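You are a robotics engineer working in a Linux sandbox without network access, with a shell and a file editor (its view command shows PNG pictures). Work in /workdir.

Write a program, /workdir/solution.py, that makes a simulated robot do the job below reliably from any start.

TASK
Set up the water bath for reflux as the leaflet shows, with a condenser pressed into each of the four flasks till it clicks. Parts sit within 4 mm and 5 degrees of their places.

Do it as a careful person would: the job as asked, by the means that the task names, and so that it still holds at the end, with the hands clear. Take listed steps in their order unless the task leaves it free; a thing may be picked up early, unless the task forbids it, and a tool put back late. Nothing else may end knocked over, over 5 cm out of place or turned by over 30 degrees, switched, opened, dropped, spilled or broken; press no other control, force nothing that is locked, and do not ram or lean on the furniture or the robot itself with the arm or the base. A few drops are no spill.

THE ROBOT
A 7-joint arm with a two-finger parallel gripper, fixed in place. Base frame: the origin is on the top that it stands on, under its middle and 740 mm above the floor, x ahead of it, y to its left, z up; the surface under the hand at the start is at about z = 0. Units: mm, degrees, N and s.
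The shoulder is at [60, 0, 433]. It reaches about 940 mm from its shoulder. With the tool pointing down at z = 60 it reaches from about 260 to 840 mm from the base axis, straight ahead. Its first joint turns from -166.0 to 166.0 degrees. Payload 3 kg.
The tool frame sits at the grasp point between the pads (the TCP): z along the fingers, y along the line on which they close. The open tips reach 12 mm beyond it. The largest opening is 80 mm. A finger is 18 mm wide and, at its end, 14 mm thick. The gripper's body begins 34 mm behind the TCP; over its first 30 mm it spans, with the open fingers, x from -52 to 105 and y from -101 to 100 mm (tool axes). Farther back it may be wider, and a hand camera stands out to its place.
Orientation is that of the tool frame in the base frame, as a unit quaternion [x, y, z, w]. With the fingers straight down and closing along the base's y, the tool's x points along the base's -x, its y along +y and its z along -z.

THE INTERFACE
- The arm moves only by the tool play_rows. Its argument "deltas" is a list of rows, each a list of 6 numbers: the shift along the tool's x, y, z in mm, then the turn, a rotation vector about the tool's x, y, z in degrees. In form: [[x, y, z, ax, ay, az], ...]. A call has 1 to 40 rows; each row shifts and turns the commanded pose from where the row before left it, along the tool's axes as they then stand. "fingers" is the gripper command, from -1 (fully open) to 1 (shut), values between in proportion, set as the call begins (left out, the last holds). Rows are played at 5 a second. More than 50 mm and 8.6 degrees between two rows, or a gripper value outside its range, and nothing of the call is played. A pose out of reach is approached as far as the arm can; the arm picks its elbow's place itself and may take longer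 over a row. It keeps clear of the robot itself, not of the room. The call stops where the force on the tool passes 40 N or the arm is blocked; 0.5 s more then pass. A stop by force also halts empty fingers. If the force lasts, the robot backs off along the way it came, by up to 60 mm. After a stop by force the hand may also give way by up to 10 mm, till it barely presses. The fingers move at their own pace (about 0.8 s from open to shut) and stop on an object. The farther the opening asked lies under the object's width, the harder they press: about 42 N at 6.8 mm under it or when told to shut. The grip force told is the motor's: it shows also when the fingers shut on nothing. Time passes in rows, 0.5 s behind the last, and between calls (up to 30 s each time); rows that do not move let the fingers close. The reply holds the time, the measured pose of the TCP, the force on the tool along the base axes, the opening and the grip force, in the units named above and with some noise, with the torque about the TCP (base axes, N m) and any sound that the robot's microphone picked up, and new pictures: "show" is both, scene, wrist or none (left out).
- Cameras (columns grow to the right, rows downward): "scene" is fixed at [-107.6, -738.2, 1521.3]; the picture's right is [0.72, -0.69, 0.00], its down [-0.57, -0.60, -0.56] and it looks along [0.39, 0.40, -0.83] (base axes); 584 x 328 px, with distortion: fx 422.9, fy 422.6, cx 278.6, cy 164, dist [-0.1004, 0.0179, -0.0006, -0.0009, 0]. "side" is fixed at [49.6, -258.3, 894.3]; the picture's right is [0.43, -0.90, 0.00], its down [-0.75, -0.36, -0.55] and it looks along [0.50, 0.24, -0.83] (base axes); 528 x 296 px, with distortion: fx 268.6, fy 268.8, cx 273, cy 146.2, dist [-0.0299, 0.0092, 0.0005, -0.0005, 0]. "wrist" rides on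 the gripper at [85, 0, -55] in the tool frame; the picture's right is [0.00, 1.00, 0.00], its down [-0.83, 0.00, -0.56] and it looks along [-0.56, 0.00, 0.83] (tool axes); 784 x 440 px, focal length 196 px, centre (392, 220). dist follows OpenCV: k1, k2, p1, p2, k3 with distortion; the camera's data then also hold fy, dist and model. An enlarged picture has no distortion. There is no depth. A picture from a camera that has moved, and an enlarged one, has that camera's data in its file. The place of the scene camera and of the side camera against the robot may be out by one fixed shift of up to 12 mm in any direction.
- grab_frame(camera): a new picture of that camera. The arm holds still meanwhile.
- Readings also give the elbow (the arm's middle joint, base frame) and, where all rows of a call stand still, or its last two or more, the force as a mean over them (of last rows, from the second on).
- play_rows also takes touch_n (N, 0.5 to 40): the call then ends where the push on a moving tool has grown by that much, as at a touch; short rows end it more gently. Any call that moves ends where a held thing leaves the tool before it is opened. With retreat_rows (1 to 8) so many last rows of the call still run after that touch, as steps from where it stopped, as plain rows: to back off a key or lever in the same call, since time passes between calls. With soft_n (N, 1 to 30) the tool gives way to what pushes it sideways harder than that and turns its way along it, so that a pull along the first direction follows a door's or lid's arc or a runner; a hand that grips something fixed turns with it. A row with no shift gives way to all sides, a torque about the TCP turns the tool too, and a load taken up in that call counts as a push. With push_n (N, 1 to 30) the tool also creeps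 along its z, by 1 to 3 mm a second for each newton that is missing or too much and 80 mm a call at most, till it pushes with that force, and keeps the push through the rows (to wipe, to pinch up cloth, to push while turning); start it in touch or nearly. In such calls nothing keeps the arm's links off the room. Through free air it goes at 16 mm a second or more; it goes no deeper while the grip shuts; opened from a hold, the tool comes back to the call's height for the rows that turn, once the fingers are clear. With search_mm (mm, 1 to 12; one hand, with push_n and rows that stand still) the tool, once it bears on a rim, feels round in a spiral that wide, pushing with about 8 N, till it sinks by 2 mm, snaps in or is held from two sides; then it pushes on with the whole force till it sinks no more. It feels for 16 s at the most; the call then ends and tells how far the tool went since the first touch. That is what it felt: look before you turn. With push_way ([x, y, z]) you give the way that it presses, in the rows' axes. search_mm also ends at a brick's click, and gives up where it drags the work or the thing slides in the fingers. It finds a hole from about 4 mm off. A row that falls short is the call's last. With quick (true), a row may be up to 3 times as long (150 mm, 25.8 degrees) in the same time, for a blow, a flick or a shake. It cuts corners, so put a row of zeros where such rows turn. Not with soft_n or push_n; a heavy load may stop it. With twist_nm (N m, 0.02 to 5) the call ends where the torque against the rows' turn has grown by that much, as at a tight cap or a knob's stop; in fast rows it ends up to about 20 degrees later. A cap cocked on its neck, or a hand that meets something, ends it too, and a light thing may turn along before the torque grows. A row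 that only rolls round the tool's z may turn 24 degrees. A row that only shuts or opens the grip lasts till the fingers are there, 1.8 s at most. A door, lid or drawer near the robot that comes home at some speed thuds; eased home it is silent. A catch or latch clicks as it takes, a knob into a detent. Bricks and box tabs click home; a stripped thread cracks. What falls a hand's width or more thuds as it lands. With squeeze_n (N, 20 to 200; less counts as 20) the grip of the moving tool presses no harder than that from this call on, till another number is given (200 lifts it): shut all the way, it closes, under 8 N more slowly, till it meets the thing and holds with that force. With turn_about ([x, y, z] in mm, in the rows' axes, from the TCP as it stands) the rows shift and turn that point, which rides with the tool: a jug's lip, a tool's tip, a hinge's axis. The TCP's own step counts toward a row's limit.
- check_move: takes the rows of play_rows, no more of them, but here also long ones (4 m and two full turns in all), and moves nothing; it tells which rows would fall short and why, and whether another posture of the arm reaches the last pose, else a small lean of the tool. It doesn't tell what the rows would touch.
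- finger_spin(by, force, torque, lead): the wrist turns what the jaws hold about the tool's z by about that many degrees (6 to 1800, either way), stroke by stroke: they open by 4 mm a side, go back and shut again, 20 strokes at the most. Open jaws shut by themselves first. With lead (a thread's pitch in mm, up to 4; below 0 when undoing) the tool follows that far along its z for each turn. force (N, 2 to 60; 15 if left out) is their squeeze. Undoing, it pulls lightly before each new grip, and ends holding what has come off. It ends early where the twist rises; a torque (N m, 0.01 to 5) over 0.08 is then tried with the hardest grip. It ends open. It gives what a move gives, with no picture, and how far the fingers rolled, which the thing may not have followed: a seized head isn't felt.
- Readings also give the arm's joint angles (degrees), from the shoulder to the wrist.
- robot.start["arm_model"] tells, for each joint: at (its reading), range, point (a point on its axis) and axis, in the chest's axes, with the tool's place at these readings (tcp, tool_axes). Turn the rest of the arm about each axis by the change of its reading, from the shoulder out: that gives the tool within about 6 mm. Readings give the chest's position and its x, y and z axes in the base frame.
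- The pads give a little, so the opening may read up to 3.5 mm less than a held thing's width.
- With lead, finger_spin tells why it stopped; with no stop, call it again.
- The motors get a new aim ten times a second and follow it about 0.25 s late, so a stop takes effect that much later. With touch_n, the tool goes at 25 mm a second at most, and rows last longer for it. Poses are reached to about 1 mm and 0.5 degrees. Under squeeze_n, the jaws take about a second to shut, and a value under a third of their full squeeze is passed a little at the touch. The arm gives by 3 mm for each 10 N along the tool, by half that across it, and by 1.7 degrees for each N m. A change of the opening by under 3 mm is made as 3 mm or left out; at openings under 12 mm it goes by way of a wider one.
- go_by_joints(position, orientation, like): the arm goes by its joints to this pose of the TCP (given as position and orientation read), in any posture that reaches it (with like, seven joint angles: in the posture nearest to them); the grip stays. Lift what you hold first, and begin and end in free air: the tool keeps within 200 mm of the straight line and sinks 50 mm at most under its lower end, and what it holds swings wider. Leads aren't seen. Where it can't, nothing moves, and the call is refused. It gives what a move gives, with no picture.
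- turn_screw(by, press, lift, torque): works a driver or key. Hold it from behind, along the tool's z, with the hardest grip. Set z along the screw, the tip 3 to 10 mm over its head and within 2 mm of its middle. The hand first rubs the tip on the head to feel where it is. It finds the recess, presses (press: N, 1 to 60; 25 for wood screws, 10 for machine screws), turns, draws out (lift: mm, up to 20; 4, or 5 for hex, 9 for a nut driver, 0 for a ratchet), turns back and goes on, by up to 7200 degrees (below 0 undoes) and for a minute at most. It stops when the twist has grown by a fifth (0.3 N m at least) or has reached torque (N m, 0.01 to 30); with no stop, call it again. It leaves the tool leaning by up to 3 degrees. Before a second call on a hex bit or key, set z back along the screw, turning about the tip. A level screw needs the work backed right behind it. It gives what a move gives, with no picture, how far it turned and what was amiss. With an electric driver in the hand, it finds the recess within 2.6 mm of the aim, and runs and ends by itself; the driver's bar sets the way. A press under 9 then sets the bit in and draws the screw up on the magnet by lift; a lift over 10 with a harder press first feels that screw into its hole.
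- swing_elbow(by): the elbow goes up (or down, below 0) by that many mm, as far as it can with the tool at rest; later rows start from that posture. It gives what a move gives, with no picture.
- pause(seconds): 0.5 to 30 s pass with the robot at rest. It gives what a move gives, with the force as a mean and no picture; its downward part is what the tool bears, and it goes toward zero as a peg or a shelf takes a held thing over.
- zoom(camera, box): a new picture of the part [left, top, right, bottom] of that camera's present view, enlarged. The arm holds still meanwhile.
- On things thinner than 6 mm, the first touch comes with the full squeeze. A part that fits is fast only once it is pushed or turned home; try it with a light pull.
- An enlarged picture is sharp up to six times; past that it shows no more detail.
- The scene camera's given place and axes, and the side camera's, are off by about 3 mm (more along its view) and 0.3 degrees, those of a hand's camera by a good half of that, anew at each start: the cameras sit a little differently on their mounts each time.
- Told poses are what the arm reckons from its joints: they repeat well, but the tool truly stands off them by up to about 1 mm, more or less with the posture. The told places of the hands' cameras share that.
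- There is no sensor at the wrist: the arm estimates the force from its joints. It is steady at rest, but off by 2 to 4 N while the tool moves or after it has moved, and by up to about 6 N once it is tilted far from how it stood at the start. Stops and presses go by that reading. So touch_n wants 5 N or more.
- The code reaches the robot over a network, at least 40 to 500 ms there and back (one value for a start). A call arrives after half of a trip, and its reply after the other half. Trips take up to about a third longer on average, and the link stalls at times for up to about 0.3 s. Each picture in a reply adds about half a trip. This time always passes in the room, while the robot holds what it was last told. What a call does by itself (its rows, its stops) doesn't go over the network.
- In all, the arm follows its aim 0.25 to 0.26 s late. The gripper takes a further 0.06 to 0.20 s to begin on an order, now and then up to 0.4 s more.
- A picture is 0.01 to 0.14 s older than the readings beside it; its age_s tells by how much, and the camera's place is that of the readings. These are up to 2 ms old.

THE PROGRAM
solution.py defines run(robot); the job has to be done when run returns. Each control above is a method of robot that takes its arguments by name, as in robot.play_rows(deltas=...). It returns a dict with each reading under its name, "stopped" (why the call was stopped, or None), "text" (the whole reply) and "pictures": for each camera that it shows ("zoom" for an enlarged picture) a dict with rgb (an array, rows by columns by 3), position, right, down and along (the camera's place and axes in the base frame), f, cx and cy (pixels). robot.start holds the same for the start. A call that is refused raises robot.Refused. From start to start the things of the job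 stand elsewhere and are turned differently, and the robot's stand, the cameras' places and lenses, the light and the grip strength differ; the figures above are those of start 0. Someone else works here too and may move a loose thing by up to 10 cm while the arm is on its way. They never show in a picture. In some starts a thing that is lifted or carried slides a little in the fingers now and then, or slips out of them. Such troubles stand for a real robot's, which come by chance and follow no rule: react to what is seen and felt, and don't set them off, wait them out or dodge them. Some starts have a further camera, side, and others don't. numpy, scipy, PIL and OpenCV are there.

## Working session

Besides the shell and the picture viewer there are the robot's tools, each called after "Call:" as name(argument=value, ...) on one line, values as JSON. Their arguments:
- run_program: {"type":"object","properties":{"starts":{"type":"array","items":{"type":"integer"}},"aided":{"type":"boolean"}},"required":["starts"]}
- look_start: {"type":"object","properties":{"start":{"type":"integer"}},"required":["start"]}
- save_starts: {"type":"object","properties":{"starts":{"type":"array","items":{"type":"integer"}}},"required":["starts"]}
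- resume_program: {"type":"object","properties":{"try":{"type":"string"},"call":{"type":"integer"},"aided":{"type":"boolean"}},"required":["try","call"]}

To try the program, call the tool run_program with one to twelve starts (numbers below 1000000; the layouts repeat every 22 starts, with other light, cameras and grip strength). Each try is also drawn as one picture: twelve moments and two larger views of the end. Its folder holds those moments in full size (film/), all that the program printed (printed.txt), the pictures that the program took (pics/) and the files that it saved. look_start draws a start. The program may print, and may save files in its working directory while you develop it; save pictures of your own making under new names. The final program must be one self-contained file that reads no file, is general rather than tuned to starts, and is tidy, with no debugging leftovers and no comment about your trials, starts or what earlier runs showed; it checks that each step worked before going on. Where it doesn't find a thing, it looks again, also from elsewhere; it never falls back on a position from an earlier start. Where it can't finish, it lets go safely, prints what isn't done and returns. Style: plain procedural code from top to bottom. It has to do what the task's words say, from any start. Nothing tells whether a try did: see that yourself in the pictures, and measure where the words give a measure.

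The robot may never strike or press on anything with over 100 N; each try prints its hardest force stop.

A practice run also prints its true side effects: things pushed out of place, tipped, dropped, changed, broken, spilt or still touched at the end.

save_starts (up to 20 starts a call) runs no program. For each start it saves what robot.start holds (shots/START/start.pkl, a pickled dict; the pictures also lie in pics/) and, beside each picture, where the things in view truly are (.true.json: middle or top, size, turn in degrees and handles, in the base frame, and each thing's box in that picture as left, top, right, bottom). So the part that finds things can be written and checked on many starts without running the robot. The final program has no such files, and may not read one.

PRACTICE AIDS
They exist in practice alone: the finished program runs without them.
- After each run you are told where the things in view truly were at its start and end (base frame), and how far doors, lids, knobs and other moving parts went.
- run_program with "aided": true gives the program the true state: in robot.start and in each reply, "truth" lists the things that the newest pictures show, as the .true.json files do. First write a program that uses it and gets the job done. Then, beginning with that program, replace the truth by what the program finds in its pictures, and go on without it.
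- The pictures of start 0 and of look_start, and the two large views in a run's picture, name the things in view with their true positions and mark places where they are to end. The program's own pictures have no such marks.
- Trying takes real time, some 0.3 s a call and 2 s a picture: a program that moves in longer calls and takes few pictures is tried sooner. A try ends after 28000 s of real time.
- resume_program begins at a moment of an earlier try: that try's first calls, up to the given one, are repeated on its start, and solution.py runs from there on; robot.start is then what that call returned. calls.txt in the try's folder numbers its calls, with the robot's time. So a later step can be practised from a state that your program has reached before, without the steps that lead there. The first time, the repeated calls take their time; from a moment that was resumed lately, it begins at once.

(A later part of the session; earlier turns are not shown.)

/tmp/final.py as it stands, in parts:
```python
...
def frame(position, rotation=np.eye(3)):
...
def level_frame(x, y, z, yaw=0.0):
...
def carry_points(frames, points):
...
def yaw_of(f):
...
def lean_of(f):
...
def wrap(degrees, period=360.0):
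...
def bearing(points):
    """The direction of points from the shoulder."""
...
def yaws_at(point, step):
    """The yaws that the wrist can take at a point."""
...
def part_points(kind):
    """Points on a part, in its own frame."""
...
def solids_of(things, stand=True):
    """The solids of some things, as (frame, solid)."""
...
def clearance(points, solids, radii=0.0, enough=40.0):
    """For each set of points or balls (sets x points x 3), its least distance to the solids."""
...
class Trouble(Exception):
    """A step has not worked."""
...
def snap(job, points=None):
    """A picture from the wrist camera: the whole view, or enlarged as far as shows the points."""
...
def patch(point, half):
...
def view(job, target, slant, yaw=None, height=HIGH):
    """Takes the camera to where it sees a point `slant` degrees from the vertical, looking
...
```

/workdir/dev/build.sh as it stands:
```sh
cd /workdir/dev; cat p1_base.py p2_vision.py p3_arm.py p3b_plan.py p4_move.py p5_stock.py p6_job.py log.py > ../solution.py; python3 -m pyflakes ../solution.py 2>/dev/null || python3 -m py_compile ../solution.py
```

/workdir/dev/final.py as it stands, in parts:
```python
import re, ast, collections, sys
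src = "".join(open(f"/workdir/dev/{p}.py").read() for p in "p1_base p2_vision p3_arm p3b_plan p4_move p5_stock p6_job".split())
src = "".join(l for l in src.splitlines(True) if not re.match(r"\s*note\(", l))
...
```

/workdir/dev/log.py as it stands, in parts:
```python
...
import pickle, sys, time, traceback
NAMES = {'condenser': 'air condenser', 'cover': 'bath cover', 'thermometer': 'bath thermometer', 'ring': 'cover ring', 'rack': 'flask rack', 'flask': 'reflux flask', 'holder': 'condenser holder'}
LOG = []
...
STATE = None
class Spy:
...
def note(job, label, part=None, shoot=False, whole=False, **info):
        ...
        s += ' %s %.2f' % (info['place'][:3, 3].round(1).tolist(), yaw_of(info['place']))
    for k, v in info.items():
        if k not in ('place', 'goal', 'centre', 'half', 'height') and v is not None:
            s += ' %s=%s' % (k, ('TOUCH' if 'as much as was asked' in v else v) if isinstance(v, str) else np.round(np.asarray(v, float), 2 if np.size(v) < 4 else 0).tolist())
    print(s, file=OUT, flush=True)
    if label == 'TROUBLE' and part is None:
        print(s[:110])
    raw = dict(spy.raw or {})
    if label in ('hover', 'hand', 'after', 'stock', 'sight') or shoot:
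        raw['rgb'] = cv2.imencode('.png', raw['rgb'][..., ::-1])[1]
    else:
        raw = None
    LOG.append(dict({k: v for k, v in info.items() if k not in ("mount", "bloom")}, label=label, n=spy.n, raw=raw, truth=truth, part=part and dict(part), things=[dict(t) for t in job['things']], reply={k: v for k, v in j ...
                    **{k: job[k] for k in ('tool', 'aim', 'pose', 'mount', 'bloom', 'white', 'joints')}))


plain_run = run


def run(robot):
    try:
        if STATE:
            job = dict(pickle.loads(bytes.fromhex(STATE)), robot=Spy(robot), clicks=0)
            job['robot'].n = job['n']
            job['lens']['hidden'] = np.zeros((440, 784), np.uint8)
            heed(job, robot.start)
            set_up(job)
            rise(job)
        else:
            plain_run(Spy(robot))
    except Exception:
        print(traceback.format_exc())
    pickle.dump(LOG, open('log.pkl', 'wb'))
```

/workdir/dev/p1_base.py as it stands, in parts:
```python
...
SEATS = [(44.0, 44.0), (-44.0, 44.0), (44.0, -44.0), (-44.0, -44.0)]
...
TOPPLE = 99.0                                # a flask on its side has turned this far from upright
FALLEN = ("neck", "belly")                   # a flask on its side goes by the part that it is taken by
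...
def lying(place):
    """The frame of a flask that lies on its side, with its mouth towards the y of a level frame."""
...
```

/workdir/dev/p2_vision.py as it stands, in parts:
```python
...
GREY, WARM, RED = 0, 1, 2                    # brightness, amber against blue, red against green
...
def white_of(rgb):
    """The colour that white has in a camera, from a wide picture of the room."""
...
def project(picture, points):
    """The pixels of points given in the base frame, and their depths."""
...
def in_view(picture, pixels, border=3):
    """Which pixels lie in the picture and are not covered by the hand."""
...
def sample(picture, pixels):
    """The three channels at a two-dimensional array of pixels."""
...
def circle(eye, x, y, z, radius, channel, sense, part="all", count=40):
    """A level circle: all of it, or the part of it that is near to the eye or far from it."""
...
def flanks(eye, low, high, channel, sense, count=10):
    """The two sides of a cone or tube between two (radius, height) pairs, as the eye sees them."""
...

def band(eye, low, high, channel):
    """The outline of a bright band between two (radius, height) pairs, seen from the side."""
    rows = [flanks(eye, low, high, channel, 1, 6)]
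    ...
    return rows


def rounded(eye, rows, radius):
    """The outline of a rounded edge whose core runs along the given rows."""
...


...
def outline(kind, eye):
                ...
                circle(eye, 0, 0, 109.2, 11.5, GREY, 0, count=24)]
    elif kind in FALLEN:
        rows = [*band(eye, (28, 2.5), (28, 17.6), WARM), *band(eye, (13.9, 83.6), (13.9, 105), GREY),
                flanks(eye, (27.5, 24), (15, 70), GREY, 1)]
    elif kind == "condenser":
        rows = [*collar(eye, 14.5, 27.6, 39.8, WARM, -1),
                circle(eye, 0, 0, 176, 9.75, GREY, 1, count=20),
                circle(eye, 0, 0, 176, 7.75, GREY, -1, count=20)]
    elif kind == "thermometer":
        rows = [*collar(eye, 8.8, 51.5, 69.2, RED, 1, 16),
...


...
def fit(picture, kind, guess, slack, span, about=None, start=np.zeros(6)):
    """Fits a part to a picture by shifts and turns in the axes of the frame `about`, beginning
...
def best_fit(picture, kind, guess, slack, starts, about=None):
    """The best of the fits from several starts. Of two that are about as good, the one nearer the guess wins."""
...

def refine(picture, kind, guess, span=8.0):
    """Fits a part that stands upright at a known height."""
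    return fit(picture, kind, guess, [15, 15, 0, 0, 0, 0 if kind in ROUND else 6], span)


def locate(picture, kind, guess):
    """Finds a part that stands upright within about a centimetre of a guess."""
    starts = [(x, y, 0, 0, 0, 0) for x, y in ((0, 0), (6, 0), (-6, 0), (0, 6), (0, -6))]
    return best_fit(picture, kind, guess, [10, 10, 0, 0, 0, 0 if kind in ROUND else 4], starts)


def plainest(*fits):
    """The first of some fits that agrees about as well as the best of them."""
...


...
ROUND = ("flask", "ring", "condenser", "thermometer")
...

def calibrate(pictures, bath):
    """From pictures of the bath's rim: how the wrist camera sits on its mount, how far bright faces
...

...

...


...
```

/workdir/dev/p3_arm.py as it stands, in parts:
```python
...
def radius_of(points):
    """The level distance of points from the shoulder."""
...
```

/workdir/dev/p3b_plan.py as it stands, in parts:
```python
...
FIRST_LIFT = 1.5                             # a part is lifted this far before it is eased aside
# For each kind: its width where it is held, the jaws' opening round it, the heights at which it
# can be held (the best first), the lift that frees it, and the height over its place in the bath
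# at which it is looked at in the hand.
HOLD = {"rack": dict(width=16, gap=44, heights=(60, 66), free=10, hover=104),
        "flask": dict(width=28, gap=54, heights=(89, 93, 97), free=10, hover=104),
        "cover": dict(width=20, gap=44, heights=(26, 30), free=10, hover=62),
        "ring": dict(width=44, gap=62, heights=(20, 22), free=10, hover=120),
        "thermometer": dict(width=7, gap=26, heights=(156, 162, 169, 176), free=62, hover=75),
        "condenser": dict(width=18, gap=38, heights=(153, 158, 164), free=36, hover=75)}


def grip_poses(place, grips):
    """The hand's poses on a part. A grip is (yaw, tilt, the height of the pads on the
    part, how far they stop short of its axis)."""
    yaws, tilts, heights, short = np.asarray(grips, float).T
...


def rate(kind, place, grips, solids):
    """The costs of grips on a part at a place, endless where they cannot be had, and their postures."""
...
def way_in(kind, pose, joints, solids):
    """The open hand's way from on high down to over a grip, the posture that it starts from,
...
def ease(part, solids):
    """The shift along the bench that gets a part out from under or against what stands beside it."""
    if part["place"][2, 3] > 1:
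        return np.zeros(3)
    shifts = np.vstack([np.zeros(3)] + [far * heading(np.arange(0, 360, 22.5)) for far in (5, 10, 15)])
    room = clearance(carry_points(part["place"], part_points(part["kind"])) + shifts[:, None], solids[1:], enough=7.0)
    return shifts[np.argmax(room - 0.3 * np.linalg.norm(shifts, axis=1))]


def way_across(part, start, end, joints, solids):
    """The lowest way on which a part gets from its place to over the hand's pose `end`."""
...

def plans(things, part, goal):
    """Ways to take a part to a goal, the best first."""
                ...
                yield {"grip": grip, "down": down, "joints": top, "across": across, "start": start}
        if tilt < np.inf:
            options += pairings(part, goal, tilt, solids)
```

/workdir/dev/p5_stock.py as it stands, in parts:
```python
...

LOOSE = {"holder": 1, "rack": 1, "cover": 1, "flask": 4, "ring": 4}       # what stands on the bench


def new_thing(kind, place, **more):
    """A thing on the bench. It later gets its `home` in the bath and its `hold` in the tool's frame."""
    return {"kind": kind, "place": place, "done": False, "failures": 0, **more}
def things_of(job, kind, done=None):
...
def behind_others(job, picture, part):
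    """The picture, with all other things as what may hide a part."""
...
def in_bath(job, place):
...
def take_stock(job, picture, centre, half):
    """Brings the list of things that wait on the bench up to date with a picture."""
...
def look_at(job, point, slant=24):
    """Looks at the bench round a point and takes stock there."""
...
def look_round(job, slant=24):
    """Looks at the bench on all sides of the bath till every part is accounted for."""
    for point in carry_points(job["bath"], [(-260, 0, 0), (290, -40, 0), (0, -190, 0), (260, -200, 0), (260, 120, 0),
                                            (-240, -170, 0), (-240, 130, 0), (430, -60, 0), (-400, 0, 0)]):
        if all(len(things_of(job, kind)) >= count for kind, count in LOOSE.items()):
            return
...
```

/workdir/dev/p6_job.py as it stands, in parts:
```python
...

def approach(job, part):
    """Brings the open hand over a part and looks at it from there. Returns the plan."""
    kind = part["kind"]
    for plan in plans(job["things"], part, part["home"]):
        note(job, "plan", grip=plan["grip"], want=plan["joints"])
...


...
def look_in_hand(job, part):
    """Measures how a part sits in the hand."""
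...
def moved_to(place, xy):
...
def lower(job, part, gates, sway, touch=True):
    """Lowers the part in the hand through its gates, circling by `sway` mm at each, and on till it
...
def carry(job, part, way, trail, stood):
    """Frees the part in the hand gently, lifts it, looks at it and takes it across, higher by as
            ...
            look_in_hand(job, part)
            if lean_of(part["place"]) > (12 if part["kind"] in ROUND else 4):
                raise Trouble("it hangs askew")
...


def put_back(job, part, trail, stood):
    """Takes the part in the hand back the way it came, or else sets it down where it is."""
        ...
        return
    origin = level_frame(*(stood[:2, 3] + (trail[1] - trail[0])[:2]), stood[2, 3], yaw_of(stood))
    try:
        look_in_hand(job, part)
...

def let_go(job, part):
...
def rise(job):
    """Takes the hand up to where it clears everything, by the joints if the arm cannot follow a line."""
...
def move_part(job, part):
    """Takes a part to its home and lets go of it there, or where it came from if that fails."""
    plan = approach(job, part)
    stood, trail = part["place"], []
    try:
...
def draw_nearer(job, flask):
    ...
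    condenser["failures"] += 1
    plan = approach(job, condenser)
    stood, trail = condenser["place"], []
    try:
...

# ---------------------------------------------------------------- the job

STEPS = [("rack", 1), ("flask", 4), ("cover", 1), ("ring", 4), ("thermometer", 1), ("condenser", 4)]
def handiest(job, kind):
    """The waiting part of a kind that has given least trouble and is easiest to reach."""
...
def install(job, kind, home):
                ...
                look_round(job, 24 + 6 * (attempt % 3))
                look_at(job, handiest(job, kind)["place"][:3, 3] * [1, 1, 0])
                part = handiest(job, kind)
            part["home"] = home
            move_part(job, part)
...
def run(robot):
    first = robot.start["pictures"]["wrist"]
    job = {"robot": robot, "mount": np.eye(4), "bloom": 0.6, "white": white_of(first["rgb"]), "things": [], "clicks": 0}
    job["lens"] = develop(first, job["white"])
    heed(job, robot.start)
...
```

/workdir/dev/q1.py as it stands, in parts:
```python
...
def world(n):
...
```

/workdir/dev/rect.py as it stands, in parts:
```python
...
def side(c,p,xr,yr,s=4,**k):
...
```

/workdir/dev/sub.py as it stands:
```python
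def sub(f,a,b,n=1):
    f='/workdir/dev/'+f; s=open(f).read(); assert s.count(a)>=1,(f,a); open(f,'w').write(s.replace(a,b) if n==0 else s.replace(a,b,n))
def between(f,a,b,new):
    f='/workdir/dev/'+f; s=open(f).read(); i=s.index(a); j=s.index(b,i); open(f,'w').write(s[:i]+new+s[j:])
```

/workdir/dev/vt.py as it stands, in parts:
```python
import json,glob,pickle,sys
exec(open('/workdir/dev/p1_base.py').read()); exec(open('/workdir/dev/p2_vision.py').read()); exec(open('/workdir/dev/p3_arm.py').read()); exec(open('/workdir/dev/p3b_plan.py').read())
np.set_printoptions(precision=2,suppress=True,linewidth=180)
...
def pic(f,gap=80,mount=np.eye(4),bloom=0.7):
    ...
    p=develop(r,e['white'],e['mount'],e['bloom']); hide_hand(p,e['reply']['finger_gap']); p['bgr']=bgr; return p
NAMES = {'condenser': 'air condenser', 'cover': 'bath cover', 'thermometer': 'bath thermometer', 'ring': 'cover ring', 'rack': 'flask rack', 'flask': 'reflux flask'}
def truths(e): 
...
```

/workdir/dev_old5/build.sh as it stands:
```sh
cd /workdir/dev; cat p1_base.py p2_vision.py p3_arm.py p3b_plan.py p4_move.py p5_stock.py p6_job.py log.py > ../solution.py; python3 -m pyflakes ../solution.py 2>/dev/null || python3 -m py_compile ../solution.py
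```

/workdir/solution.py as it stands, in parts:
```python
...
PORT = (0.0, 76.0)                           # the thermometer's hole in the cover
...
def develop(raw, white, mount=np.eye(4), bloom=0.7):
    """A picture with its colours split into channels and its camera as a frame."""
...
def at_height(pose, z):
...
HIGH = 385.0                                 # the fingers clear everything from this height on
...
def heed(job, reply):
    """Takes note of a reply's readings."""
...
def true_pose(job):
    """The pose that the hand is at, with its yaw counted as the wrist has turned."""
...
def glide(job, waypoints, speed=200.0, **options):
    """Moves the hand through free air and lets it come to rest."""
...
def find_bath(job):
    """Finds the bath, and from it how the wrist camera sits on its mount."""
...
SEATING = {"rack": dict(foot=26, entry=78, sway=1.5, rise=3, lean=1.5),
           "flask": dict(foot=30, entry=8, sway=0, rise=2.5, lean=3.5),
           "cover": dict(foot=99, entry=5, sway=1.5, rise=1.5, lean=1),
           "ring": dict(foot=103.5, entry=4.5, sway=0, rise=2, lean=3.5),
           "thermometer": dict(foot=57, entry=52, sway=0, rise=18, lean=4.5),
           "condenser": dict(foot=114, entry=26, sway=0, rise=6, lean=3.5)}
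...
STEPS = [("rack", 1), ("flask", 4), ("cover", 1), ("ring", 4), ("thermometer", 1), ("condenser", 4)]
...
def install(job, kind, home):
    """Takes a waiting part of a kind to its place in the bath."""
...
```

```bash
cd /workdir; export OMP_NUM_THREADS=1 OPENBLAS_NUM_THREADS=1
cat > /tmp/ed.py <<'E'
exec(open('/workdir/dev/sub.py').read())
f='p2_vision.py'
between(f,'def band(eye','def rounded(eye','''def band_edge(eye, z, radius, channel, way, part):
    """The edge of a band round the axis, seen from the side. Its channel falls upwards (1) or downwards (-1)."""
    rows = circle(eye, 0, 0, z, radius, channel, 1, part, 24)
    rows[:, 6:9] = 0, 0, way
    return rows


''')
between(f,'''    elif kind in FALLEN:''','''    elif kind == "condenser":
        rows = [*collar''','''    elif kind in FALLEN:
        rows = [band_edge(eye, 2.5, 28.6, WARM, -1, "far" if eye[2] < 2.5 else "near"),
                band_edge(eye, 17, 28, WARM, 1, "near"),
                flanks(eye, (27.5, 24), (13.8, 66), GREY, 1),
                band_edge(eye, 83.6, 13.9, GREY, -1, "near"),
                flanks(eye, (13.9, 85), (13.9, 103), GREY, 1, 8),
                band_edge(eye, 105, 13.9, GREY, 1, "far" if eye[2] > 105 else "near")]
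''')
between(f,'def refine(','def plainest','''def refine(picture, kind, guess, span=8.0):
    """Fits a part that rests at a known height."""
    return fit(picture, kind, guess, [15, 15, 0, 0, 0, 0 if kind in ROUND else 6], span, frame(guess[:3, 3]))


def locate(picture, kind, guess):
    """Finds a part that rests within about a centimetre of a guess."""
    starts = [(x, y, 0, 0, 0, 0) for x, y in ((0, 0), (6, 0), (-6, 0), (0, 6), (0, -6))]
    return best_fit(picture, kind, guess, [10, 10, 0, 0, 0, 0 if kind in ROUND else 4], starts, frame(guess[:3, 3]))


''')
sub(f,'def calibrate(','''def detect_fallen(picture, centre, half):
    """The fits of a flask on its side at the most amber spots near a point, the surest first."""
    ticks = np.arange(-half, half, 3.0)
    x, y = np.meshgrid(centre[0] + ticks, centre[1] + ticks)
    pixels = project(picture, np.c_[x.ravel(), y.ravel(), np.full(x.size, 32)])[0]
    amber = sample(picture, pixels.reshape(x.shape + (2,)))[..., WARM] * in_view(picture, pixels).reshape(x.shape)
    amber = cv2.GaussianBlur(amber, (0, 0), 4)
    found = []
    for _ in range(5):
        row, column = np.unravel_index(amber.argmax(), amber.shape)
        cv2.circle(amber, (int(column), int(row)), 15, 0, -1)
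        guesses = [lying(level_frame(x[row, column], y[row, column], 0, yaw)) for yaw in range(0, 360, 10)]
        place = max((refine(picture, "neck", guess, 10) for guess in guesses), key=lambda f: f[1] * f[2])[0]
        found.append(locate(picture, "neck", place))
    return sorted(found, key=lambda f: -f[1] * f[2])


def calibrate(''')
f='p3b_plan.py'
between(f,'# For each kind: its width','def grip_poses','''# For each kind: its width where it is held, the jaws' opening round it, the heights at which it
# can be held (the best first), the lift that frees it, how far it may lean in the hand, and the
# height over its goal at which it is looked at in the hand.
HOLD = {"rack": dict(width=16, gap=44, heights=(60, 66), free=10, lean=4, hover=104),
        "flask": dict(width=28, gap=54, heights=(89, 93, 97), free=10, lean=12, hover=104),
        "cover": dict(width=20, gap=44, heights=(26, 30), free=10, lean=4, hover=62),
        "ring": dict(width=44, gap=62, heights=(20, 22), free=10, lean=12, hover=120),
        "thermometer": dict(width=7, gap=26, heights=(156, 162, 169, 176), free=62, lean=12, hover=75),
        "condenser": dict(width=18, gap=38, heights=(153, 158, 164), free=36, lean=12, hover=75),
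        "neck": dict(width=28, gap=42, heights=(87, 95), free=10, lean=90, hover=50),
        "belly": dict(width=60, gap=78, heights=(20, 10), free=10, lean=90, hover=50)}


''')
sub(f,'''    if part["place"][2, 3] > 1:
        return np.zeros(3)
''','''    points = carry_points(part["place"], part_points(part["kind"]))
    if points[:, 2].min() > 3:
        return np.zeros(3)
''')
sub(f,'''clearance(carry_points(part["place"], part_points(part["kind"])) + shifts[:, None], solids[1:], enough=7.0)''','''clearance(points + shifts[:, None], solids[1:], enough=7.0)''')
between(f,'def plans(things','''        if tilt < np.inf:''','''def plan_for(part, grip, joints, goal, end_grip, solids):
    """The whole way of hand and part for a grip and its posture, or None where there is none."""
    start, end = grip_poses(part["place"], [grip])[0], grip_poses(goal, [end_grip])[0]
    down, top, joints = way_in(part["kind"], start, joints, solids)
    across = down and way_across(part, start, end, joints, solids)
    return across and {"grip": grip, "down": down, "joints": top, "start": start, "across": across, "goal": goal}


def plans(things, part, goal):
    """Ways to take a part to a goal, the best first."""
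    solids = solids_of([thing for thing in things if thing is not part])
    options = []
    for tilt in (0, 7, 14, 19, 23, 27, 30, 33, 37, 41, 46, 51, 56, np.inf):
        options.sort(key=lambda option: -option[0])
        for _ in range(3 if tilt < np.inf else 25):
            if not options or options[-1][0] > 0.5 * tilt + 32:
                break
            _, grip, end_grip, joints = options.pop()
            plan = plan_for(part, grip, joints, goal, end_grip, solids)
            if plan:
                yield plan
''')
open('/workdir/dev/'+f,'a').write('''def fallen_grips(kind, place):
    """The grips across a flask on its side. With the first half, the camera looks towards its mouth."""
    middle = bearing(place[:3, 3]) + 45
    yaws = middle + wrap(yaw_of(place) + np.array([90, 270]) - middle)
    return np.stack(np.meshgrid(yaws, np.arange(-56, 57, 7), HOLD[kind]["heights"], 0, indexing="ij"), -1).reshape(-1, 4)


def has_room(place, solids):
    """Whether a flask can be set down at a place on the bench."""
    return clearance(carry_points(place, part_points("flask"))[None], solids[1:])[0] > 10


def standing_ends(spots, solids):
    """For each grip on a fallen flask's neck, the best way to stand it on one of some spots, as
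    (cost, goal, grip at the goal)."""
    grips = fallen_grips("neck", np.eye(4))
    grips[:, 1] += np.repeat([TOPPLE, -TOPPLE], len(grips) // 2)
    ends = [(np.inf, None, None)] * len(grips)
    for spot in spots:
        yaws = yaws_at(spot, 20)
        for i in np.flatnonzero(np.abs(grips[:, 1]) < 85) if has_room(frame(spot), solids) else ():
            choices = np.c_[yaws, np.tile(grips[i, 1:], (len(yaws), 1))]
            cost = rate("neck", frame(spot), choices, solids)[0] + 0.5 * abs(grips[i, 1])
            best = cost.argmin()
            if cost[best] < ends[i][0]:
                ends[i] = cost[best], level_frame(*spot, yaws[best] + 90), choices[best]
    return ends


def lying_goals(spots, standing, solids):
    """Where a flask could lie so that it can be stood up from there, as (cost, goal), the best first."""
    goals = []
    for spot in spots:
        for yaw in range(0, 360, 30):
            goal = lying(level_frame(*spot, yaw) @ level_frame(0, -44, 0))
            if has_room(goal, solids):
                cost = rate("neck", goal, fallen_grips("neck", goal), solids)[0] + [end[0] for end in standing]
                goals.append((cost.min(), goal))
    return sorted((goal for goal in goals if np.isfinite(goal[0])), key=lambda goal: goal[0])


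def righting_plans(things, flask, spots):
    """Ways to stand a fallen flask on one of some spots; after them, ways to lay it where that can be done."""
    kind, solids = flask["kind"], solids_of(things)
    grips = fallen_grips(kind, flask["place"])
    take, joints = rate(kind, flask["place"], grips, solids)
    if not np.isfinite(take).any():
        return
    standing = standing_ends(spots, solids)

    def cheapest(ends, count):
        cost = take + [end[0] for end in ends]
        return (plan_for(flask, grips[i], joints[i], *ends[i][1:], solids)
                for i in np.argsort(cost)[:count] if np.isfinite(cost[i]))

    if kind == "neck":
        yield from filter(None, cheapest(standing, 6))
    for _, goal in lying_goals(spots, standing, solids)[:8]:
        end_grips = fallen_grips(kind, goal)
        put = rate(kind, goal, end_grips, solids)[0] + 0.2 * np.abs(grips[:, 1])
        yield from filter(None, cheapest([(cost, goal, grip) for cost, grip in zip(put, end_grips)], 3))


''')
f='p5_stock.py'
sub(f,'''# what stands on the bench
''','''# what stands on the bench
# Points of the bench to look at, in the bath's frame.
BENCH = [(-260, 0, 0), (290, -40, 0), (0, -190, 0), (260, -200, 0), (260, 120, 0),
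         (-240, -170, 0), (-240, 130, 0), (430, -60, 0), (-400, 0, 0)]
''')
between(f,'''    for point in carry_points(job["bath"], [(-260''','''        if all(len(things_of''','''    for point in carry_points(job["bath"], BENCH):
''')
f='p6_job.py'
sub(f,'''def approach(job, part):
    """Brings the open hand over a part and looks at it from there. Returns the plan."""
    kind = part["kind"]
    for plan in plans(job["things"], part, part["home"]):''','''def approach(job, part, choices):
    """Brings the open hand over a part by the first plan that the arm can follow, and looks at the
    part from there. Returns the plan."""
    kind = part["kind"]
    for plan in choices:''')
sub(f,'''    plan = approach(job, part)
''','''    plan = approach(job, part, plans(job["things"], part, part["home"]))
''')
sub(f,'''    plan = approach(job, condenser)
''','''    plan = approach(job, condenser, plans(job["things"], condenser, condenser["home"]))
''')
sub(f,'''> (12 if part["kind"] in ROUND else 4):''','''> HOLD[part["kind"]]["lean"]:''')
sub(f,'''    origin = level_frame(*(stood[:2, 3] + (trail[1] - trail[0])[:2]), stood[2, 3], yaw_of(stood))
''','''    origin = moved_to(stood, stood[:2, 3] + (trail[1] - trail[0])[:2])
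''')
sub(f,'''# ---------------------------------------------------------------- the job
''','''# ---------------------------------------------------------------- a flask that has fallen over

def fallen_near(job, point, slant):
    """Looks at the bench round a point. Returns the frame of a flask that lies there, or None."""
    view(job, point, slant)
    picture = snap(job, patch(point, 220))
    take_stock(job, picture, point, 240)
    for place, score, shown in detect_fallen(behind_others(job, picture, None), point, 240):
        note(job, "fallen", place=place, score=score, shown=shown)
        if score > 0.55 and shown > 0.5 and not in_bath(job, place @ level_frame(0, 0, 55)):
            return place
    return None


def find_fallen(job, likely):
    """Searches for a flask on its side, round some likely points first, and then looks straight down on it."""
    for point in [*likely, *carry_points(job["bath"], BENCH)]:
        try:
            place = fallen_near(job, point, 12)
            if place is not None:
                closer = fallen_near(job, (place @ [0, 0, 55, 1])[:3] * [1, 1, 0], 0)
                return place if closer is None else closer
        except Trouble:
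            continue
    raise Trouble("none was found")


def shift_fallen(job, place):
    """Takes a fallen flask by its neck, or else by its belly, and sets it down better. Returns its new frame."""
    spots = [(place @ [0, 0, 55, 1])[:3] * [1, 1, 0], *job["spots"]]
    for kind in FALLEN:
        flask = new_thing(kind, place)
        try:
            plan = approach(job, flask, righting_plans(job["things"], flask, spots))
            break
        except OutOfReach:
            continue
    else:
        raise Trouble("it has fallen over where the hand cannot take it")
    stood, trail = flask["place"], []
    try:
        carry(job, flask, take(job, flask, plan), trail, stood)
        look_in_hand(job, flask)
        lower(job, flask, [(plan["goal"], 6)], 0)
    except Trouble:
        note(job, "TROUBLE", flask, text=str(sys.exc_info()[1]), shoot=True, whole=True)
        put_back(job, flask, trail, stood)
        raise
    finally:
        let_go(job, flask)
    return plan["goal"]


def stand_up(job):
    """Finds a flask that has fallen over and stands it on the bench again."""
    likely = job["spots"][::-1]
    for _ in range(3):
        place = shift_fallen(job, find_fallen(job, likely))
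        rise(job)
        if lean_of(place) < 45:
            job["things"].append(new_thing("flask", place))
            return
        likely = [place[:3, 3] * [1, 1, 0]]


# ---------------------------------------------------------------- the job
''')
sub(f,'''                look_at(job, handiest(job, kind)["place"][:3, 3] * [1, 1, 0])
                part = handiest(job, kind)
''','''                if kind == "flask" and not things_of(job, kind, False):
                    stand_up(job)
                look_at(job, handiest(job, kind)["place"][:3, 3] * [1, 1, 0])
                part = handiest(job, kind)
                if not part["failures"]:
                    job["spots"].append(part["place"][:3, 3] * [1, 1, 0])
''')
sub(f,'''    job = {"robot": robot, "mount": np.eye(4), "bloom": 0.6, "white": white_of(first["rgb"]), "things": [], "clicks": 0}
''','''    job = {"robot": robot, "mount": np.eye(4), "bloom": 0.6, "white": white_of(first["rgb"]), "clicks": 0,
           "things": [], "spots": []}
''')
sub('log.py',"'holder': 'condenser holder'}","'holder': 'condenser holder', 'neck': 'reflux flask', 'belly': 'reflux flask'}")
sub('log.py',"if label in ('hover', 'hand', 'after', 'stock', 'sight') or shoot:","if label in ('hover', 'hand', 'after', 'stock', 'sight') or shoot:")
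sub('vt.py',"'flask': 'reflux flask'}","'flask': 'reflux flask', 'neck': 'reflux flask', 'belly': 'reflux flask'}")
E
python3 /tmp/ed.py; python3 dev/final.py /tmp/final.py
cat > dev/k6.py <<'E'
exec(open('/workdir/dev/vt.py').read())
import time
CASES={'028_start103':((637,-27,23),240,(510,131,0)),'028_start105':((152,-381,24),200,(290,-474,135))}
for d,(c,n0,b) in CASES.items():
    seen=[]
    for f in sorted(glob.glob(f'/workdir/runs/{d}/pics/*_zoom.png')):
        if int(f.split('/')[-1][:3])<n0: continue
        p=pic(f); eye=p['camera'][:3,3]
        if seen and min(np.linalg.norm(eye-l) for l in seen)<70: continue
        seen.append(eye); p['solids']=solids_of([dict(kind='bath',place=level_frame(b[0],b[1],0,b[2]))])
        ray=p['camera'][:3,:3]@np.r_[(np.array([392,220])-p['centre'])/p['f'],1]; ctr=eye-ray*eye[2]/ray[2]
        t=time.time(); r=detect_fallen(p,ctr,240); t=time.time()-t
        px=project(p,np.array([c],float))[0]
        vis=in_view(p,px)[0] and np.abs(ctr[:2]-c[:2]).max()<240
        print(d[-3:],f[-12:-9],'vis' if vis else '   ','%.0fs'%t,' | '.join('%.2f/%.2f d%.0f'%(s,sh,np.linalg.norm((pl@[0,0,55,1])[:3]-c)) for pl,s,sh in r[:3]),flush=True)
E
python3 dev/k6.py
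```

```text
undefined: set()
954 121 return np.stack(np.meshgrid(yaws, np.arange(-56, 57, 7), HOLD[kind]["heights"], 0, indexing="ij"), -
1718 lines
103 240     3s 0.33/0.94 d453 | 0.28/1.00 d169 | 0.30/0.93 d221
103 243 vis 3s 0.75/1.00 d4 | 0.31/1.00 d403 | 0.31/1.00 d299
103 246 vis 3s 0.79/1.00 d4 | 0.29/1.00 d168 | 0.25/1.00 d355
103 250 vis 3s 0.80/1.00 d4 | 0.35/0.94 d33 | 0.28/1.00 d306
103 253     3s 0.36/0.87 d261 | 0.28/1.00 d381 | 0.28/1.00 d437
103 256     3s 0.29/1.00 d227 | 0.22/1.00 d259 | 0.21/1.00 d333
103 259     3s 0.32/1.00 d443 | 0.32/1.00 d520 | 0.24/1.00 d471
103 266     3s 0.22/1.00 d437 | 0.22/0.60 d350 | 0.28/0.35 d305
103 285     3s 0.36/0.85 d187 | 0.26/1.00 d333 | 0.21/1.00 d514
103 288     3s 0.33/1.00 d442 | 0.26/1.00 d228 | 0.24/1.00 d525
103 295     2s 0.23/1.00 d441 | 0.15/1.00 d374 | 0.06/0.69 d446
103 298     3s 0.29/1.00 d168 | 0.29/0.98 d207 | 0.26/1.00 d504
103 304 vis 3s 0.74/1.00 d4 | 0.26/1.00 d25 | 0.24/1.00 d47
103 308 vis 3s 0.82/1.00 d4 | 0.08/1.00 d154 | 0.07/1.00 d438
103 314     3s 0.20/1.00 d456 | 0.16/1.00 d488 | 0.15/1.00 d484
103 320     3s 0.75/0.88 d4 | 0.32/1.00 d411 | 0.31/0.98 d19
105 206 vis 3s 0.74/1.00 d2 | 0.36/1.00 d284 | 0.30/1.00 d250
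105 209     4s 0.39/0.89 d201 | 0.45/0.70 d95 | 0.32/0.89 d228
105 212 vis 3s 0.47/1.00 d285 | 0.42/1.00 d293 | 0.40/0.99 d185
105 216     3s 0.35/1.00 d205 | 0.33/0.87 d98 | 0.26/1.00 d221
105 219 vis 3s 0.83/0.84 d2 | 0.30/0.95 d43 | 0.12/1.00 d314
105 222 vis 3s 0.84/1.00 d3 | 0.40/1.00 d220 | 0.39/1.00 d262
105 226     3s 0.70/0.52 d204 | 0.35/1.00 d153 | 0.23/0.92 d598
105 229     3s 0.40/0.87 d216 | 0.32/1.00 d201 | 0.26/0.93 d530
105 232 vis 3s 0.79/1.00 d2 | 0.40/1.00 d233 | 0.38/0.80 d29
105 235     3s 0.25/1.00 d810 | 0.24/1.00 d798 | 0.20/0.98 d587
105 245     3s 0.33/1.00 d186 | 0.26/1.00 d178 | 0.23/1.00 d145
105 248 vis 3s 0.83/1.00 d2 | 0.37/1.00 d152 | 0.31/0.66 d97
105 255     3s 0.49/0.95 d191 | 0.33/0.90 d175 | 0.23/1.00 d146
105 268     3s 0.36/0.93 d428 | 0.27/1.00 d229 | 0.26/1.00 d167
105 291 vis 3s 0.87/0.93 d2 | 0.21/1.00 d240 | 0.31/0.65 d30
105 294     3s 0.31/1.00 d447 | 0.34/0.90 d444 | 0.30/1.00 d467
105 297     3s 0.33/1.00 d183 | 0.31/1.00 d185 | 0.30/1.00 d519
105 300 vis 3s 0.74/1.00 d2 | 0.51/0.89 d166 | 0.40/1.00 d163
105 303 vis 3s 0.84/0.93 d1 | 0.31/1.00 d209 | 0.30/1.00 d188
105 307 vis 3s 0.74/0.93 d2 | 0.27/1.00 d194 | 0.36/0.68 d214
105 310 vis 3s 0.65/1.00 d3 | 0.40/1.00 d197 | 0.37/1.00 d306
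```

```bash
cd /workdir; export OMP_NUM_THREADS=1 OPENBLAS_NUM_THREADS=1
cat > /tmp/ed.py <<'E'
exec(open('/workdir/dev/sub.py').read())
f='p2_vision.py'
between(f,'''    found = []
    for _ in range(5):
        row, column = np.unravel_index(amber''','''        place = max((refine(picture, "neck"''','''    peaks = np.flatnonzero(amber == cv2.dilate(amber, np.ones((15, 15))))
    found = []
    for i in peaks[np.argsort(-amber.flat[peaks])][:9]:
        guesses = [lying(level_frame(x.flat[i], y.flat[i], 0, yaw)) for yaw in range(0, 360, 10)]
''')
sub('p6_job.py','score > 0.55 and shown > 0.5 and','score > 0.58 and shown > 0.7 and')
sub('p3b_plan.py','''    return np.stack(np.meshgrid(yaws, np.arange(-56, 57, 7), HOLD[kind]["heights"], 0, indexing="ij"), -1).reshape(-1, 4)
''','''    choices = np.meshgrid(yaws, np.arange(-56, 57, 7), HOLD[kind]["heights"], 0, indexing="ij")
    return np.stack(choices, -1).reshape(-1, 4)
''')
E
python3 /tmp/ed.py
cat > dev/k7.py <<'E'
exec(open('/workdir/dev/q1.py').read())
def solve(rest,place,spots):
    out=''
    for step in range(3):
        for kind in FALLEN:
            t=time.time(); fl=dict(kind=kind,place=place)
            p=next(righting_plans(rest,fl,[(place@[0,0,55,1])[:3]*[1,1,0]]+spots),None); t=time.time()-t
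            if p: break
        else: return out+' NONE(%.0fs)'%t
        e=p['across'][-1]
        out+=' %s y%.0f t%.0f h%.0f -> r%.0f y%.0f t%.0f %s(%.0fs);'%(kind,p['start'][3]-bearing(p['start']),p['start'][4],p['grip'][2],radius_of(e),e[3]-bearing(e),e[4],'UP' if lean_of(p['goal'])<45 else 'lie',t)
        place=p['goal']
        if lean_of(place)<45: return out
    return out+' LOOP'
def scene(n):
    bath,th=world(n)
    spots=[t['place'][:3,3]*[1,1,0] for t in th if t['kind'] in('flask','rack')]
    rest=[t for t in th if t['kind'] not in('flask','rack')]+[dict(kind='flask',place=bath@level_frame(*s,30)) for s in SEATS[:3]]
    return th,rest,spots
if sys.argv[1]=='real':
    for n,c,y in ((103%22,(637,-27),160),(105%22,(152,-381),-69)):
        th,rest,spots=scene(n)
        print(n,solve(rest,lying(level_frame(*c,0,y)@level_frame(0,-44,0)),spots),flush=True)
else:
  rng=np.random.default_rng(int(sys.argv[1])); pts=part_points('flask')
  for trial in range(int(sys.argv[2])):
    n=rng.integers(22); th,rest,spots=scene(n)
    fl=[t for t in th if t['kind']=='flask']; f=fl[rng.integers(4)]; S=solids_of(rest)[1:]
    while 1:
        p=f['place']@level_frame(0,0,0,rng.uniform(0,360))@level_frame(rng.normal()*20,rng.uniform(-20,50),0)
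        if clearance(carry_points(lying(p),pts)[None],S)[0]>0: break
    roll=rng.normal()*30
    for a in range(int(abs(roll))):
        q=p@level_frame(0,195,0,np.sign(roll))@level_frame(0,-195,0)
        if clearance(carry_points(lying(q),pts)[None],S)[0]<-2: break
        p=q
    if radius_of(p[:3,3])>880: continue
    print(n,'r%.0f'%radius_of(p[:3,3]),solve(rest,lying(p),spots),flush=True)
E
(python3 dev/k7.py real; timeout 400 python3 dev/k7.py 0 30) & timeout 450 python3 dev/k7.py 1 30 > v/a.txt; wait; cat v/a.txt
```

```text
15  neck y77 t0 h95 -> r308 y129 t0 lie(14s); neck y-52 t-42 h87 -> r286 y135 t57 UP(10s);
17  NONE(0s)
18 r839  NONE(0s)
14 r829  neck y-56 t28 h95 -> r724 y-105 t-71 UP(7s);
18 r614  NONE(0s)
11 r254  neck y-26 t-49 h87 -> r355 y175 t50 UP(8s);
15 r693  neck y155 t0 h87 -> r303 y128 t0 lie(14s); neck y-52 t-42 h87 -> r286 y135 t57 UP(9s);
9 r768  neck y204 t-21 h95 -> r735 y55 t78 UP(8s);
5 r701  belly y115 t-21 h20 -> r669 y-65 t-21 lie(15s); neck y-60 t-35 h87 -> r275 y155 t64 UP(16s);
5 r647  NONE(13s)
6 r735  neck y-82 t-28 h95 -> r717 y75 t71 UP(16s);
16 r659  NONE(0s)
11 r232  NONE(10s)
13 r298  belly y34 t0 h20 -> r287 y172 t0 lie(17s); neck y-6 t-49 h87 -> r323 y175 t50 UP(10s);
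4 r686  neck y176 t0 h95 -> r721 y79 t0 lie(15s); neck y-101 t-42 h87 -> r741 y75 t57 UP(9s);
4 r869  NONE(0s)
3 r754  neck y-37 t21 h87 -> r735 y-89 t21 lie(15s); neck y-88 t-28 h95 -> r826 y55 t71 UP(12s);
3 r872  NONE(0s)
2 r655  NONE(0s)
20 r673  neck y50 t0 h87 -> r747 y-103 t0 lie(16s); neck y-102 t-42 h95 -> r215 y195 t57 UP(9s);
17 r415  NONE(0s)
6 r760  neck y-104 t-49 h87 -> r717 y75 t50 UP(9s);
21 r607  neck y142 t28 h95 -> r641 y-85 t-71 UP(9s);
10 r751  neck y-110 t-42 h87 -> r632 y115 t57 UP(9s);
19 r714  NONE(0s)
19 r692  neck y82 t0 h95 -> r650 y-59 t0 lie(18s); neck y-60 t-49 h87 -> r270 y155 t50 UP(9s);
2 r746  neck y-61 t7 h95 -> r655 y-59 t7 lie(17s); neck y-60 t-49 h87 -> r637 y135 t50 UP(9s);
6 r616  NONE(0s)
4 r871  NONE(0s)
21 r829  NONE(16s)
19 r638  neck y59 t-7 h87 -> r646 y-60 t-7 lie(19s); neck y-60 t-49 h87 -> r270 y155 t50 UP(9s);
5 r841  neck y-129 t-42 h87 -> r275 y155 t57 UP(9s);
17 r353  NONE(0s)
19 r746  neck y-62 t7 h87 -> r734 y-94 t7 lie(15s); neck y-94 t-49 h87 -> r270 y155 t50 UP(10s);
16 r735  belly y-48 t7 h10 -> r757 y54 t7 lie(15s); neck y-120 t-49 h87 -> r278 y155 t50 UP(10s);
13 r364  neck y-45 t0 h87 -> r353 y-6 t0 lie(17s); neck y-6 t-49 h87 -> r323 y175 t50 UP(10s);
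16 r844  NONE(14s)
20 r855  NONE(16s)
10 r863  NONE(0s)
12 r749  NONE(0s)
20 r873  NONE(0s)
15 r878  neck y11 t28 h95 -> r286 y-45 t-71 UP(12s);
1 r777  belly y214 t0 h10 -> r760 y65 t0 lie(13s); neck y-110 t-49 h87 -> r320 y155 t50 UP(8s);
21 r737  neck y159 t0 h87 -> r738 y-94 t0 lie(21s); neck y-94 t-49 h87 -> r263 y155 t50 UP(9s);
10 r746  neck y39 t21 h87 -> r728 y-87 t21 lie(16s); neck y-87 t-35 h87 -> r632 y115 t64 UP(15s);
15 r674  neck y47 t14 h87 -> r688 y-123 t14 lie(16s); neck y-123 t-49 h87 -> r286 y155 t50 UP(9s);
21 r796  NONE(0s)
3 r760  belly y-114 t0 h20 -> r754 y56 t0 lie(17s); neck y-119 t-49 h87 -> r270 y155 t50 UP(9s);
4 r753  NONE(0s)
```

```bash
cd /workdir; export OMP_NUM_THREADS=1 OPENBLAS_NUM_THREADS=1
python3 - <<'E'
s=open('dev/log.py').read()
i=s.index('plain_run = run')
s=s[:i]+'''plain_run = run
MODE = None


def fresh(robot):
    spy = Spy(robot)
    first = spy.grab_frame(camera='wrist')['pictures']['wrist']
    job = {"robot": spy, "mount": np.eye(4), "bloom": 0.6, "white": white_of(first["rgb"]), "clicks": 0, "things": [], "spots": []}
    job["lens"] = develop(first, job["white"])
    heed(job, spy.pause(seconds=0.5))
    job["pose"], job["aim"] = true_pose(job), job["tool"]
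    glide(job, [at_height(job["pose"], max(HIGH, job['pose'][2]))], fingers=-1)
    find_bath(job)
    return job


def rest_of(job, last=99):
    seats = sorted(SEATS, key=lambda seat: -radius_of(carry_points(job["bath"], [(*seat, 0)])[0]))
    for kind, count in STEPS[:last]:
        spots = seats if count == 4 else [PORT if kind == "thermometer" else (0, 0)]
        for spot in spots[len(things_of(job, kind, True)):]:
            install(job, kind, job["bath"] @ level_frame(*spot, SEATING[kind]["foot"]))
    rise(job)


def three_in(robot, spots):
    job = fresh(robot)
    seats = sorted(SEATS, key=lambda seat: -radius_of(carry_points(job["bath"], [(*seat, 0)])[0]))
    for kind, spot in [('rack', (0, 0))] + [('flask', s) for s in seats[:3]]:
        home = job["bath"] @ level_frame(*spot, SEATING[kind]["foot"])
        job['things'].append(new_thing(kind, home, home=home, done=True))
    job['spots'] = [np.array([*s, 0.0]) for s in spots]
    return job


def run(robot):
    try:
        if STATE:
            job = dict(pickle.loads(bytes.fromhex(STATE)), robot=Spy(robot), clicks=0)
            job.setdefault('spots', [])
            job['robot'].n = job['n']
            job['lens']['hidden'] = np.zeros((440, 784), np.uint8)
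            heed(job, robot.start)
            rest_of(job)
        elif MODE:
            MODE(robot)
        else:
            plain_run(Spy(robot))
    except Exception:
        print(traceback.format_exc())
    pickle.dump(LOG, open('log.pkl', 'wb'))
'''
open('dev/log.py','w').write(s)
E
sh dev/build.sh; cat >> solution.py <<'E'
MODE = lambda robot: rest_of(three_in(robot, [(215,238),(669,74),(763,62),(894,57),(927,-53)]), 2)
E
sed -n 203,206p runs/028_start103/calls.txt
```

```text
203 366.4 s go_by_joints
204 367.5 s pause
205 367.5 s zoom
206 372.6 s go_by_joints
```

Call:
resume_program(try="028_start103", call=204, aided=true)

```text
start 103: the program ran to its end; ended at 693 s after 138 calls; force stops 0; side effects: none; picture: runs/029_start103/film.png
truly, at the start (base frame, mm): flask rack middle [215.0, 238.0, 36.0], turned -4.0 degrees; bath cover middle [268.0, -2.0, 18.0], turned 6.0 degrees; reflux flask middle [669.0, 74.0, 55.0], turned -177.0 degrees; cover ring middle [461.0, -48.0, 12.0], turned 179.0 degrees; reflux flask middle [763.0, 62.0, 55.0], turned -175.0 degrees; cover ring middle [573.0, -32.0, 12.0], turned 174.0 degrees; reflux flask middle [894.0, 57.0, 55.0], turned 158.0 degrees; cover ring middle [680.0, -62.0, 12.0], turned 179.0 degrees; reflux flask middle [927.0, -53.0, 55.0], turned 161.0 degrees; cover ring middle [775.0, -59.0, 12.0], turned 179.0 degrees; bath thermometer middle [937.0, 182.0, 101.0], turned 167.0 degrees; air condenser middle [738.0, 230.0, 124.0], turned 167.0 degrees; air condenser middle [787.0, 218.0, 124.0], turned 167.0 degrees; air condenser middle [835.0, 207.0, 124.0], turned 167.0 degrees; air condenser middle [884.0, 195.0, 124.0], turned 167.0 degrees; leaflet middle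 [558.0, 441.0, 133.0], turned 3.0 degrees
truly, at the end (base frame, mm): flask rack middle [510.0, 129.0, 62.0], turned 0.0 degrees; bath cover middle [268.0, -2.0, 18.0], turned 6.0 degrees; reflux flask middle [467.0, 85.0, 85.0], turned 145.0 degrees; cover ring middle [461.0, -48.0, 12.0], turned 179.0 degrees; reflux flask middle [553.0, 174.0, 85.0], turned -175.0 degrees; cover ring middle [573.0, -33.0, 12.0], turned 174.0 degrees; reflux flask middle [555.0, 86.0, 85.0], turned 28.0 degrees; cover ring middle [680.0, -64.0, 12.0], turned 180.0 degrees; reflux flask middle [466.0, 174.0, 85.0], turned -110.0 degrees; cover ring middle [775.0, -59.0, 12.0], turned 179.0 degrees; bath thermometer middle [937.0, 182.0, 101.0], turned 167.0 degrees; air condenser middle [738.0, 230.0, 124.0], turned 167.0 degrees; air condenser middle [787.0, 218.0, 124.0], turned 167.0 degrees; air condenser middle [835.0, 207.0, 124.0], turned 167.0 degrees; air condenser middle [884.0, 195.0, 124.0], turned 167.0 degrees
```

```bash
cd /workdir; grep -v "stock" runs/029_start103/log.txt | cut -c1-210
```

```text
 24  403s bath [509.6, 129.8, 0.0] -0.15 agree=0.95 blue=0.09 mount=[-2.28, 0.53, 4.61] bloom=0.51
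 54  461s fallen [939.1, 151.6, 32.0] 78.99 score=0.32 shown=0.57
 54  461s fallen [834.0, -165.8, 32.0] 29.83 score=0.18 shown=1.0
 54  461s fallen [761.0, -161.1, 32.0] 72.38 score=0.22 shown=0.63
 54  461s fallen [1162.8, -188.0, 32.0] 35.60 score=0.13 shown=0.96
 54  461s fallen [1088.2, -225.6, 32.0] -24.32 score=0.09 shown=1.0
 54  461s fallen [1176.0, -252.7, 32.0] 151.09 score=0.03 shown=0.98
 54  461s fallen [992.4, -285.5, 32.0] -92.92 score=0.03 shown=1.0
 54  461s fallen [773.5, -290.3, 32.0] 161.60 score=0.02 shown=0.96
 54  461s fallen [822.8, -277.6, 32.0] -163.86 score=0.02 shown=1.0
 57  477s fallen [654.4, 23.9, 32.0] 160.42 score=0.81 shown=0.57
 57  477s fallen [728.7, 206.3, 32.0] -107.93 score=0.35 shown=0.56
 57  477s fallen [729.6, -171.6, 32.0] -23.61 score=0.2 shown=0.95
 57  477s fallen [921.3, 160.8, 32.0] 81.42 score=0.33 shown=0.55
 57  477s fallen [1005.8, 302.2, 32.0] 5.85 score=0.29 shown=0.61
 57  477s fallen [1041.6, -173.2, 32.0] -46.79 score=0.17 shown=1.0
 57  477s fallen [945.5, 183.3, 32.0] -30.35 score=0.23 shown=0.37
 57  477s fallen [827.0, -189.5, 32.0] 27.76 score=0.07 shown=1.0
 57  477s fallen [902.7, -188.0, 32.0] -61.72 score=0.05 shown=1.0
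 60  494s fallen [654.6, 24.4, 32.0] 160.07 score=0.69 shown=0.85
 63  510s fallen [654.8, 23.5, 32.0] 159.80 score=0.76 shown=1.0
 63  510s plan grip=[70.0, 0.0, 95.0, 0.0] want=[-7.0, 5.0, 0.0, 117.0, 0.0, 58.0, -76.0]
 67  539s hover neck true[637, -27, 23] tilt100 err[-1.7, -1.5, 0.4] yawerr 6.1 lean 81.0 moved[-0.7, -1.1, 0.0] score=0.75
 70  545s grip neck true[637, -27, 23] tilt100 err[-1.7, -1.6, 0.5] yawerr 6.2 lean 80.9 gap 27.5 F[1.0, 1.0, 1.0] lag[0.0, 0.0, 0.0]
 74  549s hand neck true[636, -26, 213] tilt100 err[-6.1, -1.0, -7.6] yawerr 13.2 lean 88.0 moved[-4.8, 1.4, -7.6] score=0.92
 78  559s hand neck true[213, 238, 91] tilt100 err[5.8, -10.1, 4.0] yawerr 20.3 lean 74.9 moved[3.0, -4.7, 11.5] score=0.98
 79  564s entry neck lean 71.8 togoal[0.1, -0.4, 15.1] gap 27.5 F[0.0, 1.0, 0.0] lag[0.0, -0.2, -1.2]
 81  565s down neck true[210, 250, 26] tilt103 err[2.9, -11.1, 3.8] yawerr 22.1 lean 71.2 togoal[-0.1, -0.2, 15.4] gap 27.5 F[1.0, 1.0, -1.0] lag[0.0, 0.0, 0.0] text=TOUCH sway=0.0
 87  575s fallen [157.8, 251.0, 32.0] -100.09 score=0.78 shown=1.0
 90  593s fallen [157.5, 246.2, 32.0] -97.60 score=0.83 shown=1.0
 90  593s plan grip=[-8.0, -42.0, 87.0, 0.0] want=[4.0, -26.0, 28.0, 147.0, 33.0, 95.0, 24.0]
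 94  621s hover neck true[211, 240, 23] tilt100 err[-0.3, -0.3, 0.4] yawerr 15.2 lean 81.0 moved[-0.6, 0.7, 0.0] score=0.82
 97  626s grip neck true[211, 240, 23] tilt100 err[-0.3, -0.3, 0.4] yawerr 15.2 lean 81.0 gap 27.7 F[2.0, 2.0, 0.0] lag[0.6, -0.3, -0.2]
101  630s hand neck true[211, 240, 195] tilt100 err[-0.8, -0.2, -1.7] yawerr 15.0 lean 84.3 moved[0.1, 0.0, -2.0] score=0.76
105  641s hand neck true[216, 238, 111] tilt1 err[-1.8, -0.3, -1.1] yawerr -58.3 lean 3.2 moved[-0.1, -0.0, 0.0] score=0.61
106  646s entry neck lean 0.3 togoal[-0.3, -0.3, 16.1] gap 27.7 F[1.0, 2.0, -0.0] lag[1.0, -0.1, -0.2]
109  649s down neck true[217, 238, 57] tilt5 err[-1.5, -0.0, -0.6] yawerr -58.1 lean 0.4 togoal[0.9, 0.0, 1.4] gap 27.7 F[1.0, 1.0, 1.0] lag[0.0, 0.0, 0.0] text=TOUCH sway=0.0
115  657s plan grip=[56.0, -14.0, 89.0, 0.0] want=[56.0, -36.0, 0.0, 157.0, 0.0, 74.0, 0.0]
119  667s hover flask true[220, 238, 55] tilt0 err[-1.1, 0.2, 0.0] lean 0.0 moved[-0.7, -0.2, 0.0] score=0.87
122  672s grip flask true[220, 238, 55] tilt0 err[-1.1, 0.2, -0.0] lean 0.0 gap 28.8 F[1.0, 2.0, 0.0] lag[1.0, 0.1, -0.0]
126  676s hand flask true[219, 238, 187] tilt0 err[-1.4, -0.3, -0.5] lean 0.0 moved[-0.5, 0.1, -0.1] score=0.73
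128  680s hand flask true[466, 86, 189] tilt1 err[-1.6, -0.0, -0.5] lean 0.3 moved[-0.2, 0.3, -0.1] score=0.77
129  680s sight rack true[510, 129, 62] tilt0 err[0.1, 0.1, -0.0] yawerr -0.1 lean 0.0 moved[0.4, -0.7, 0.0] score=0.94 shown=0.37
130  683s entry flask lean 0.3 togoal[0.3, 0.1, 18.1] gap 28.8 F[1.0, 2.0, -1.0] lag[0.2, -0.1, -0.5]
134  687s down flask true[467, 86, 85] tilt0 err[-1.2, -0.2, -0.4] lean 0.3 togoal[0.3, 0.4, -0.4] gap 28.8 F[2.0, 1.0, 2.0] lag[0.0, 0.0, 0.0] text=TOUCH sway=0.0
137  690s after flask true[467, 85, 85] tilt0 err[-1.3, 0.3, -0.0] lean 0.0 moved[-0.4, -0.7, 0.0] togoal[0.2, -0.7, 0.0] score=0.79
```

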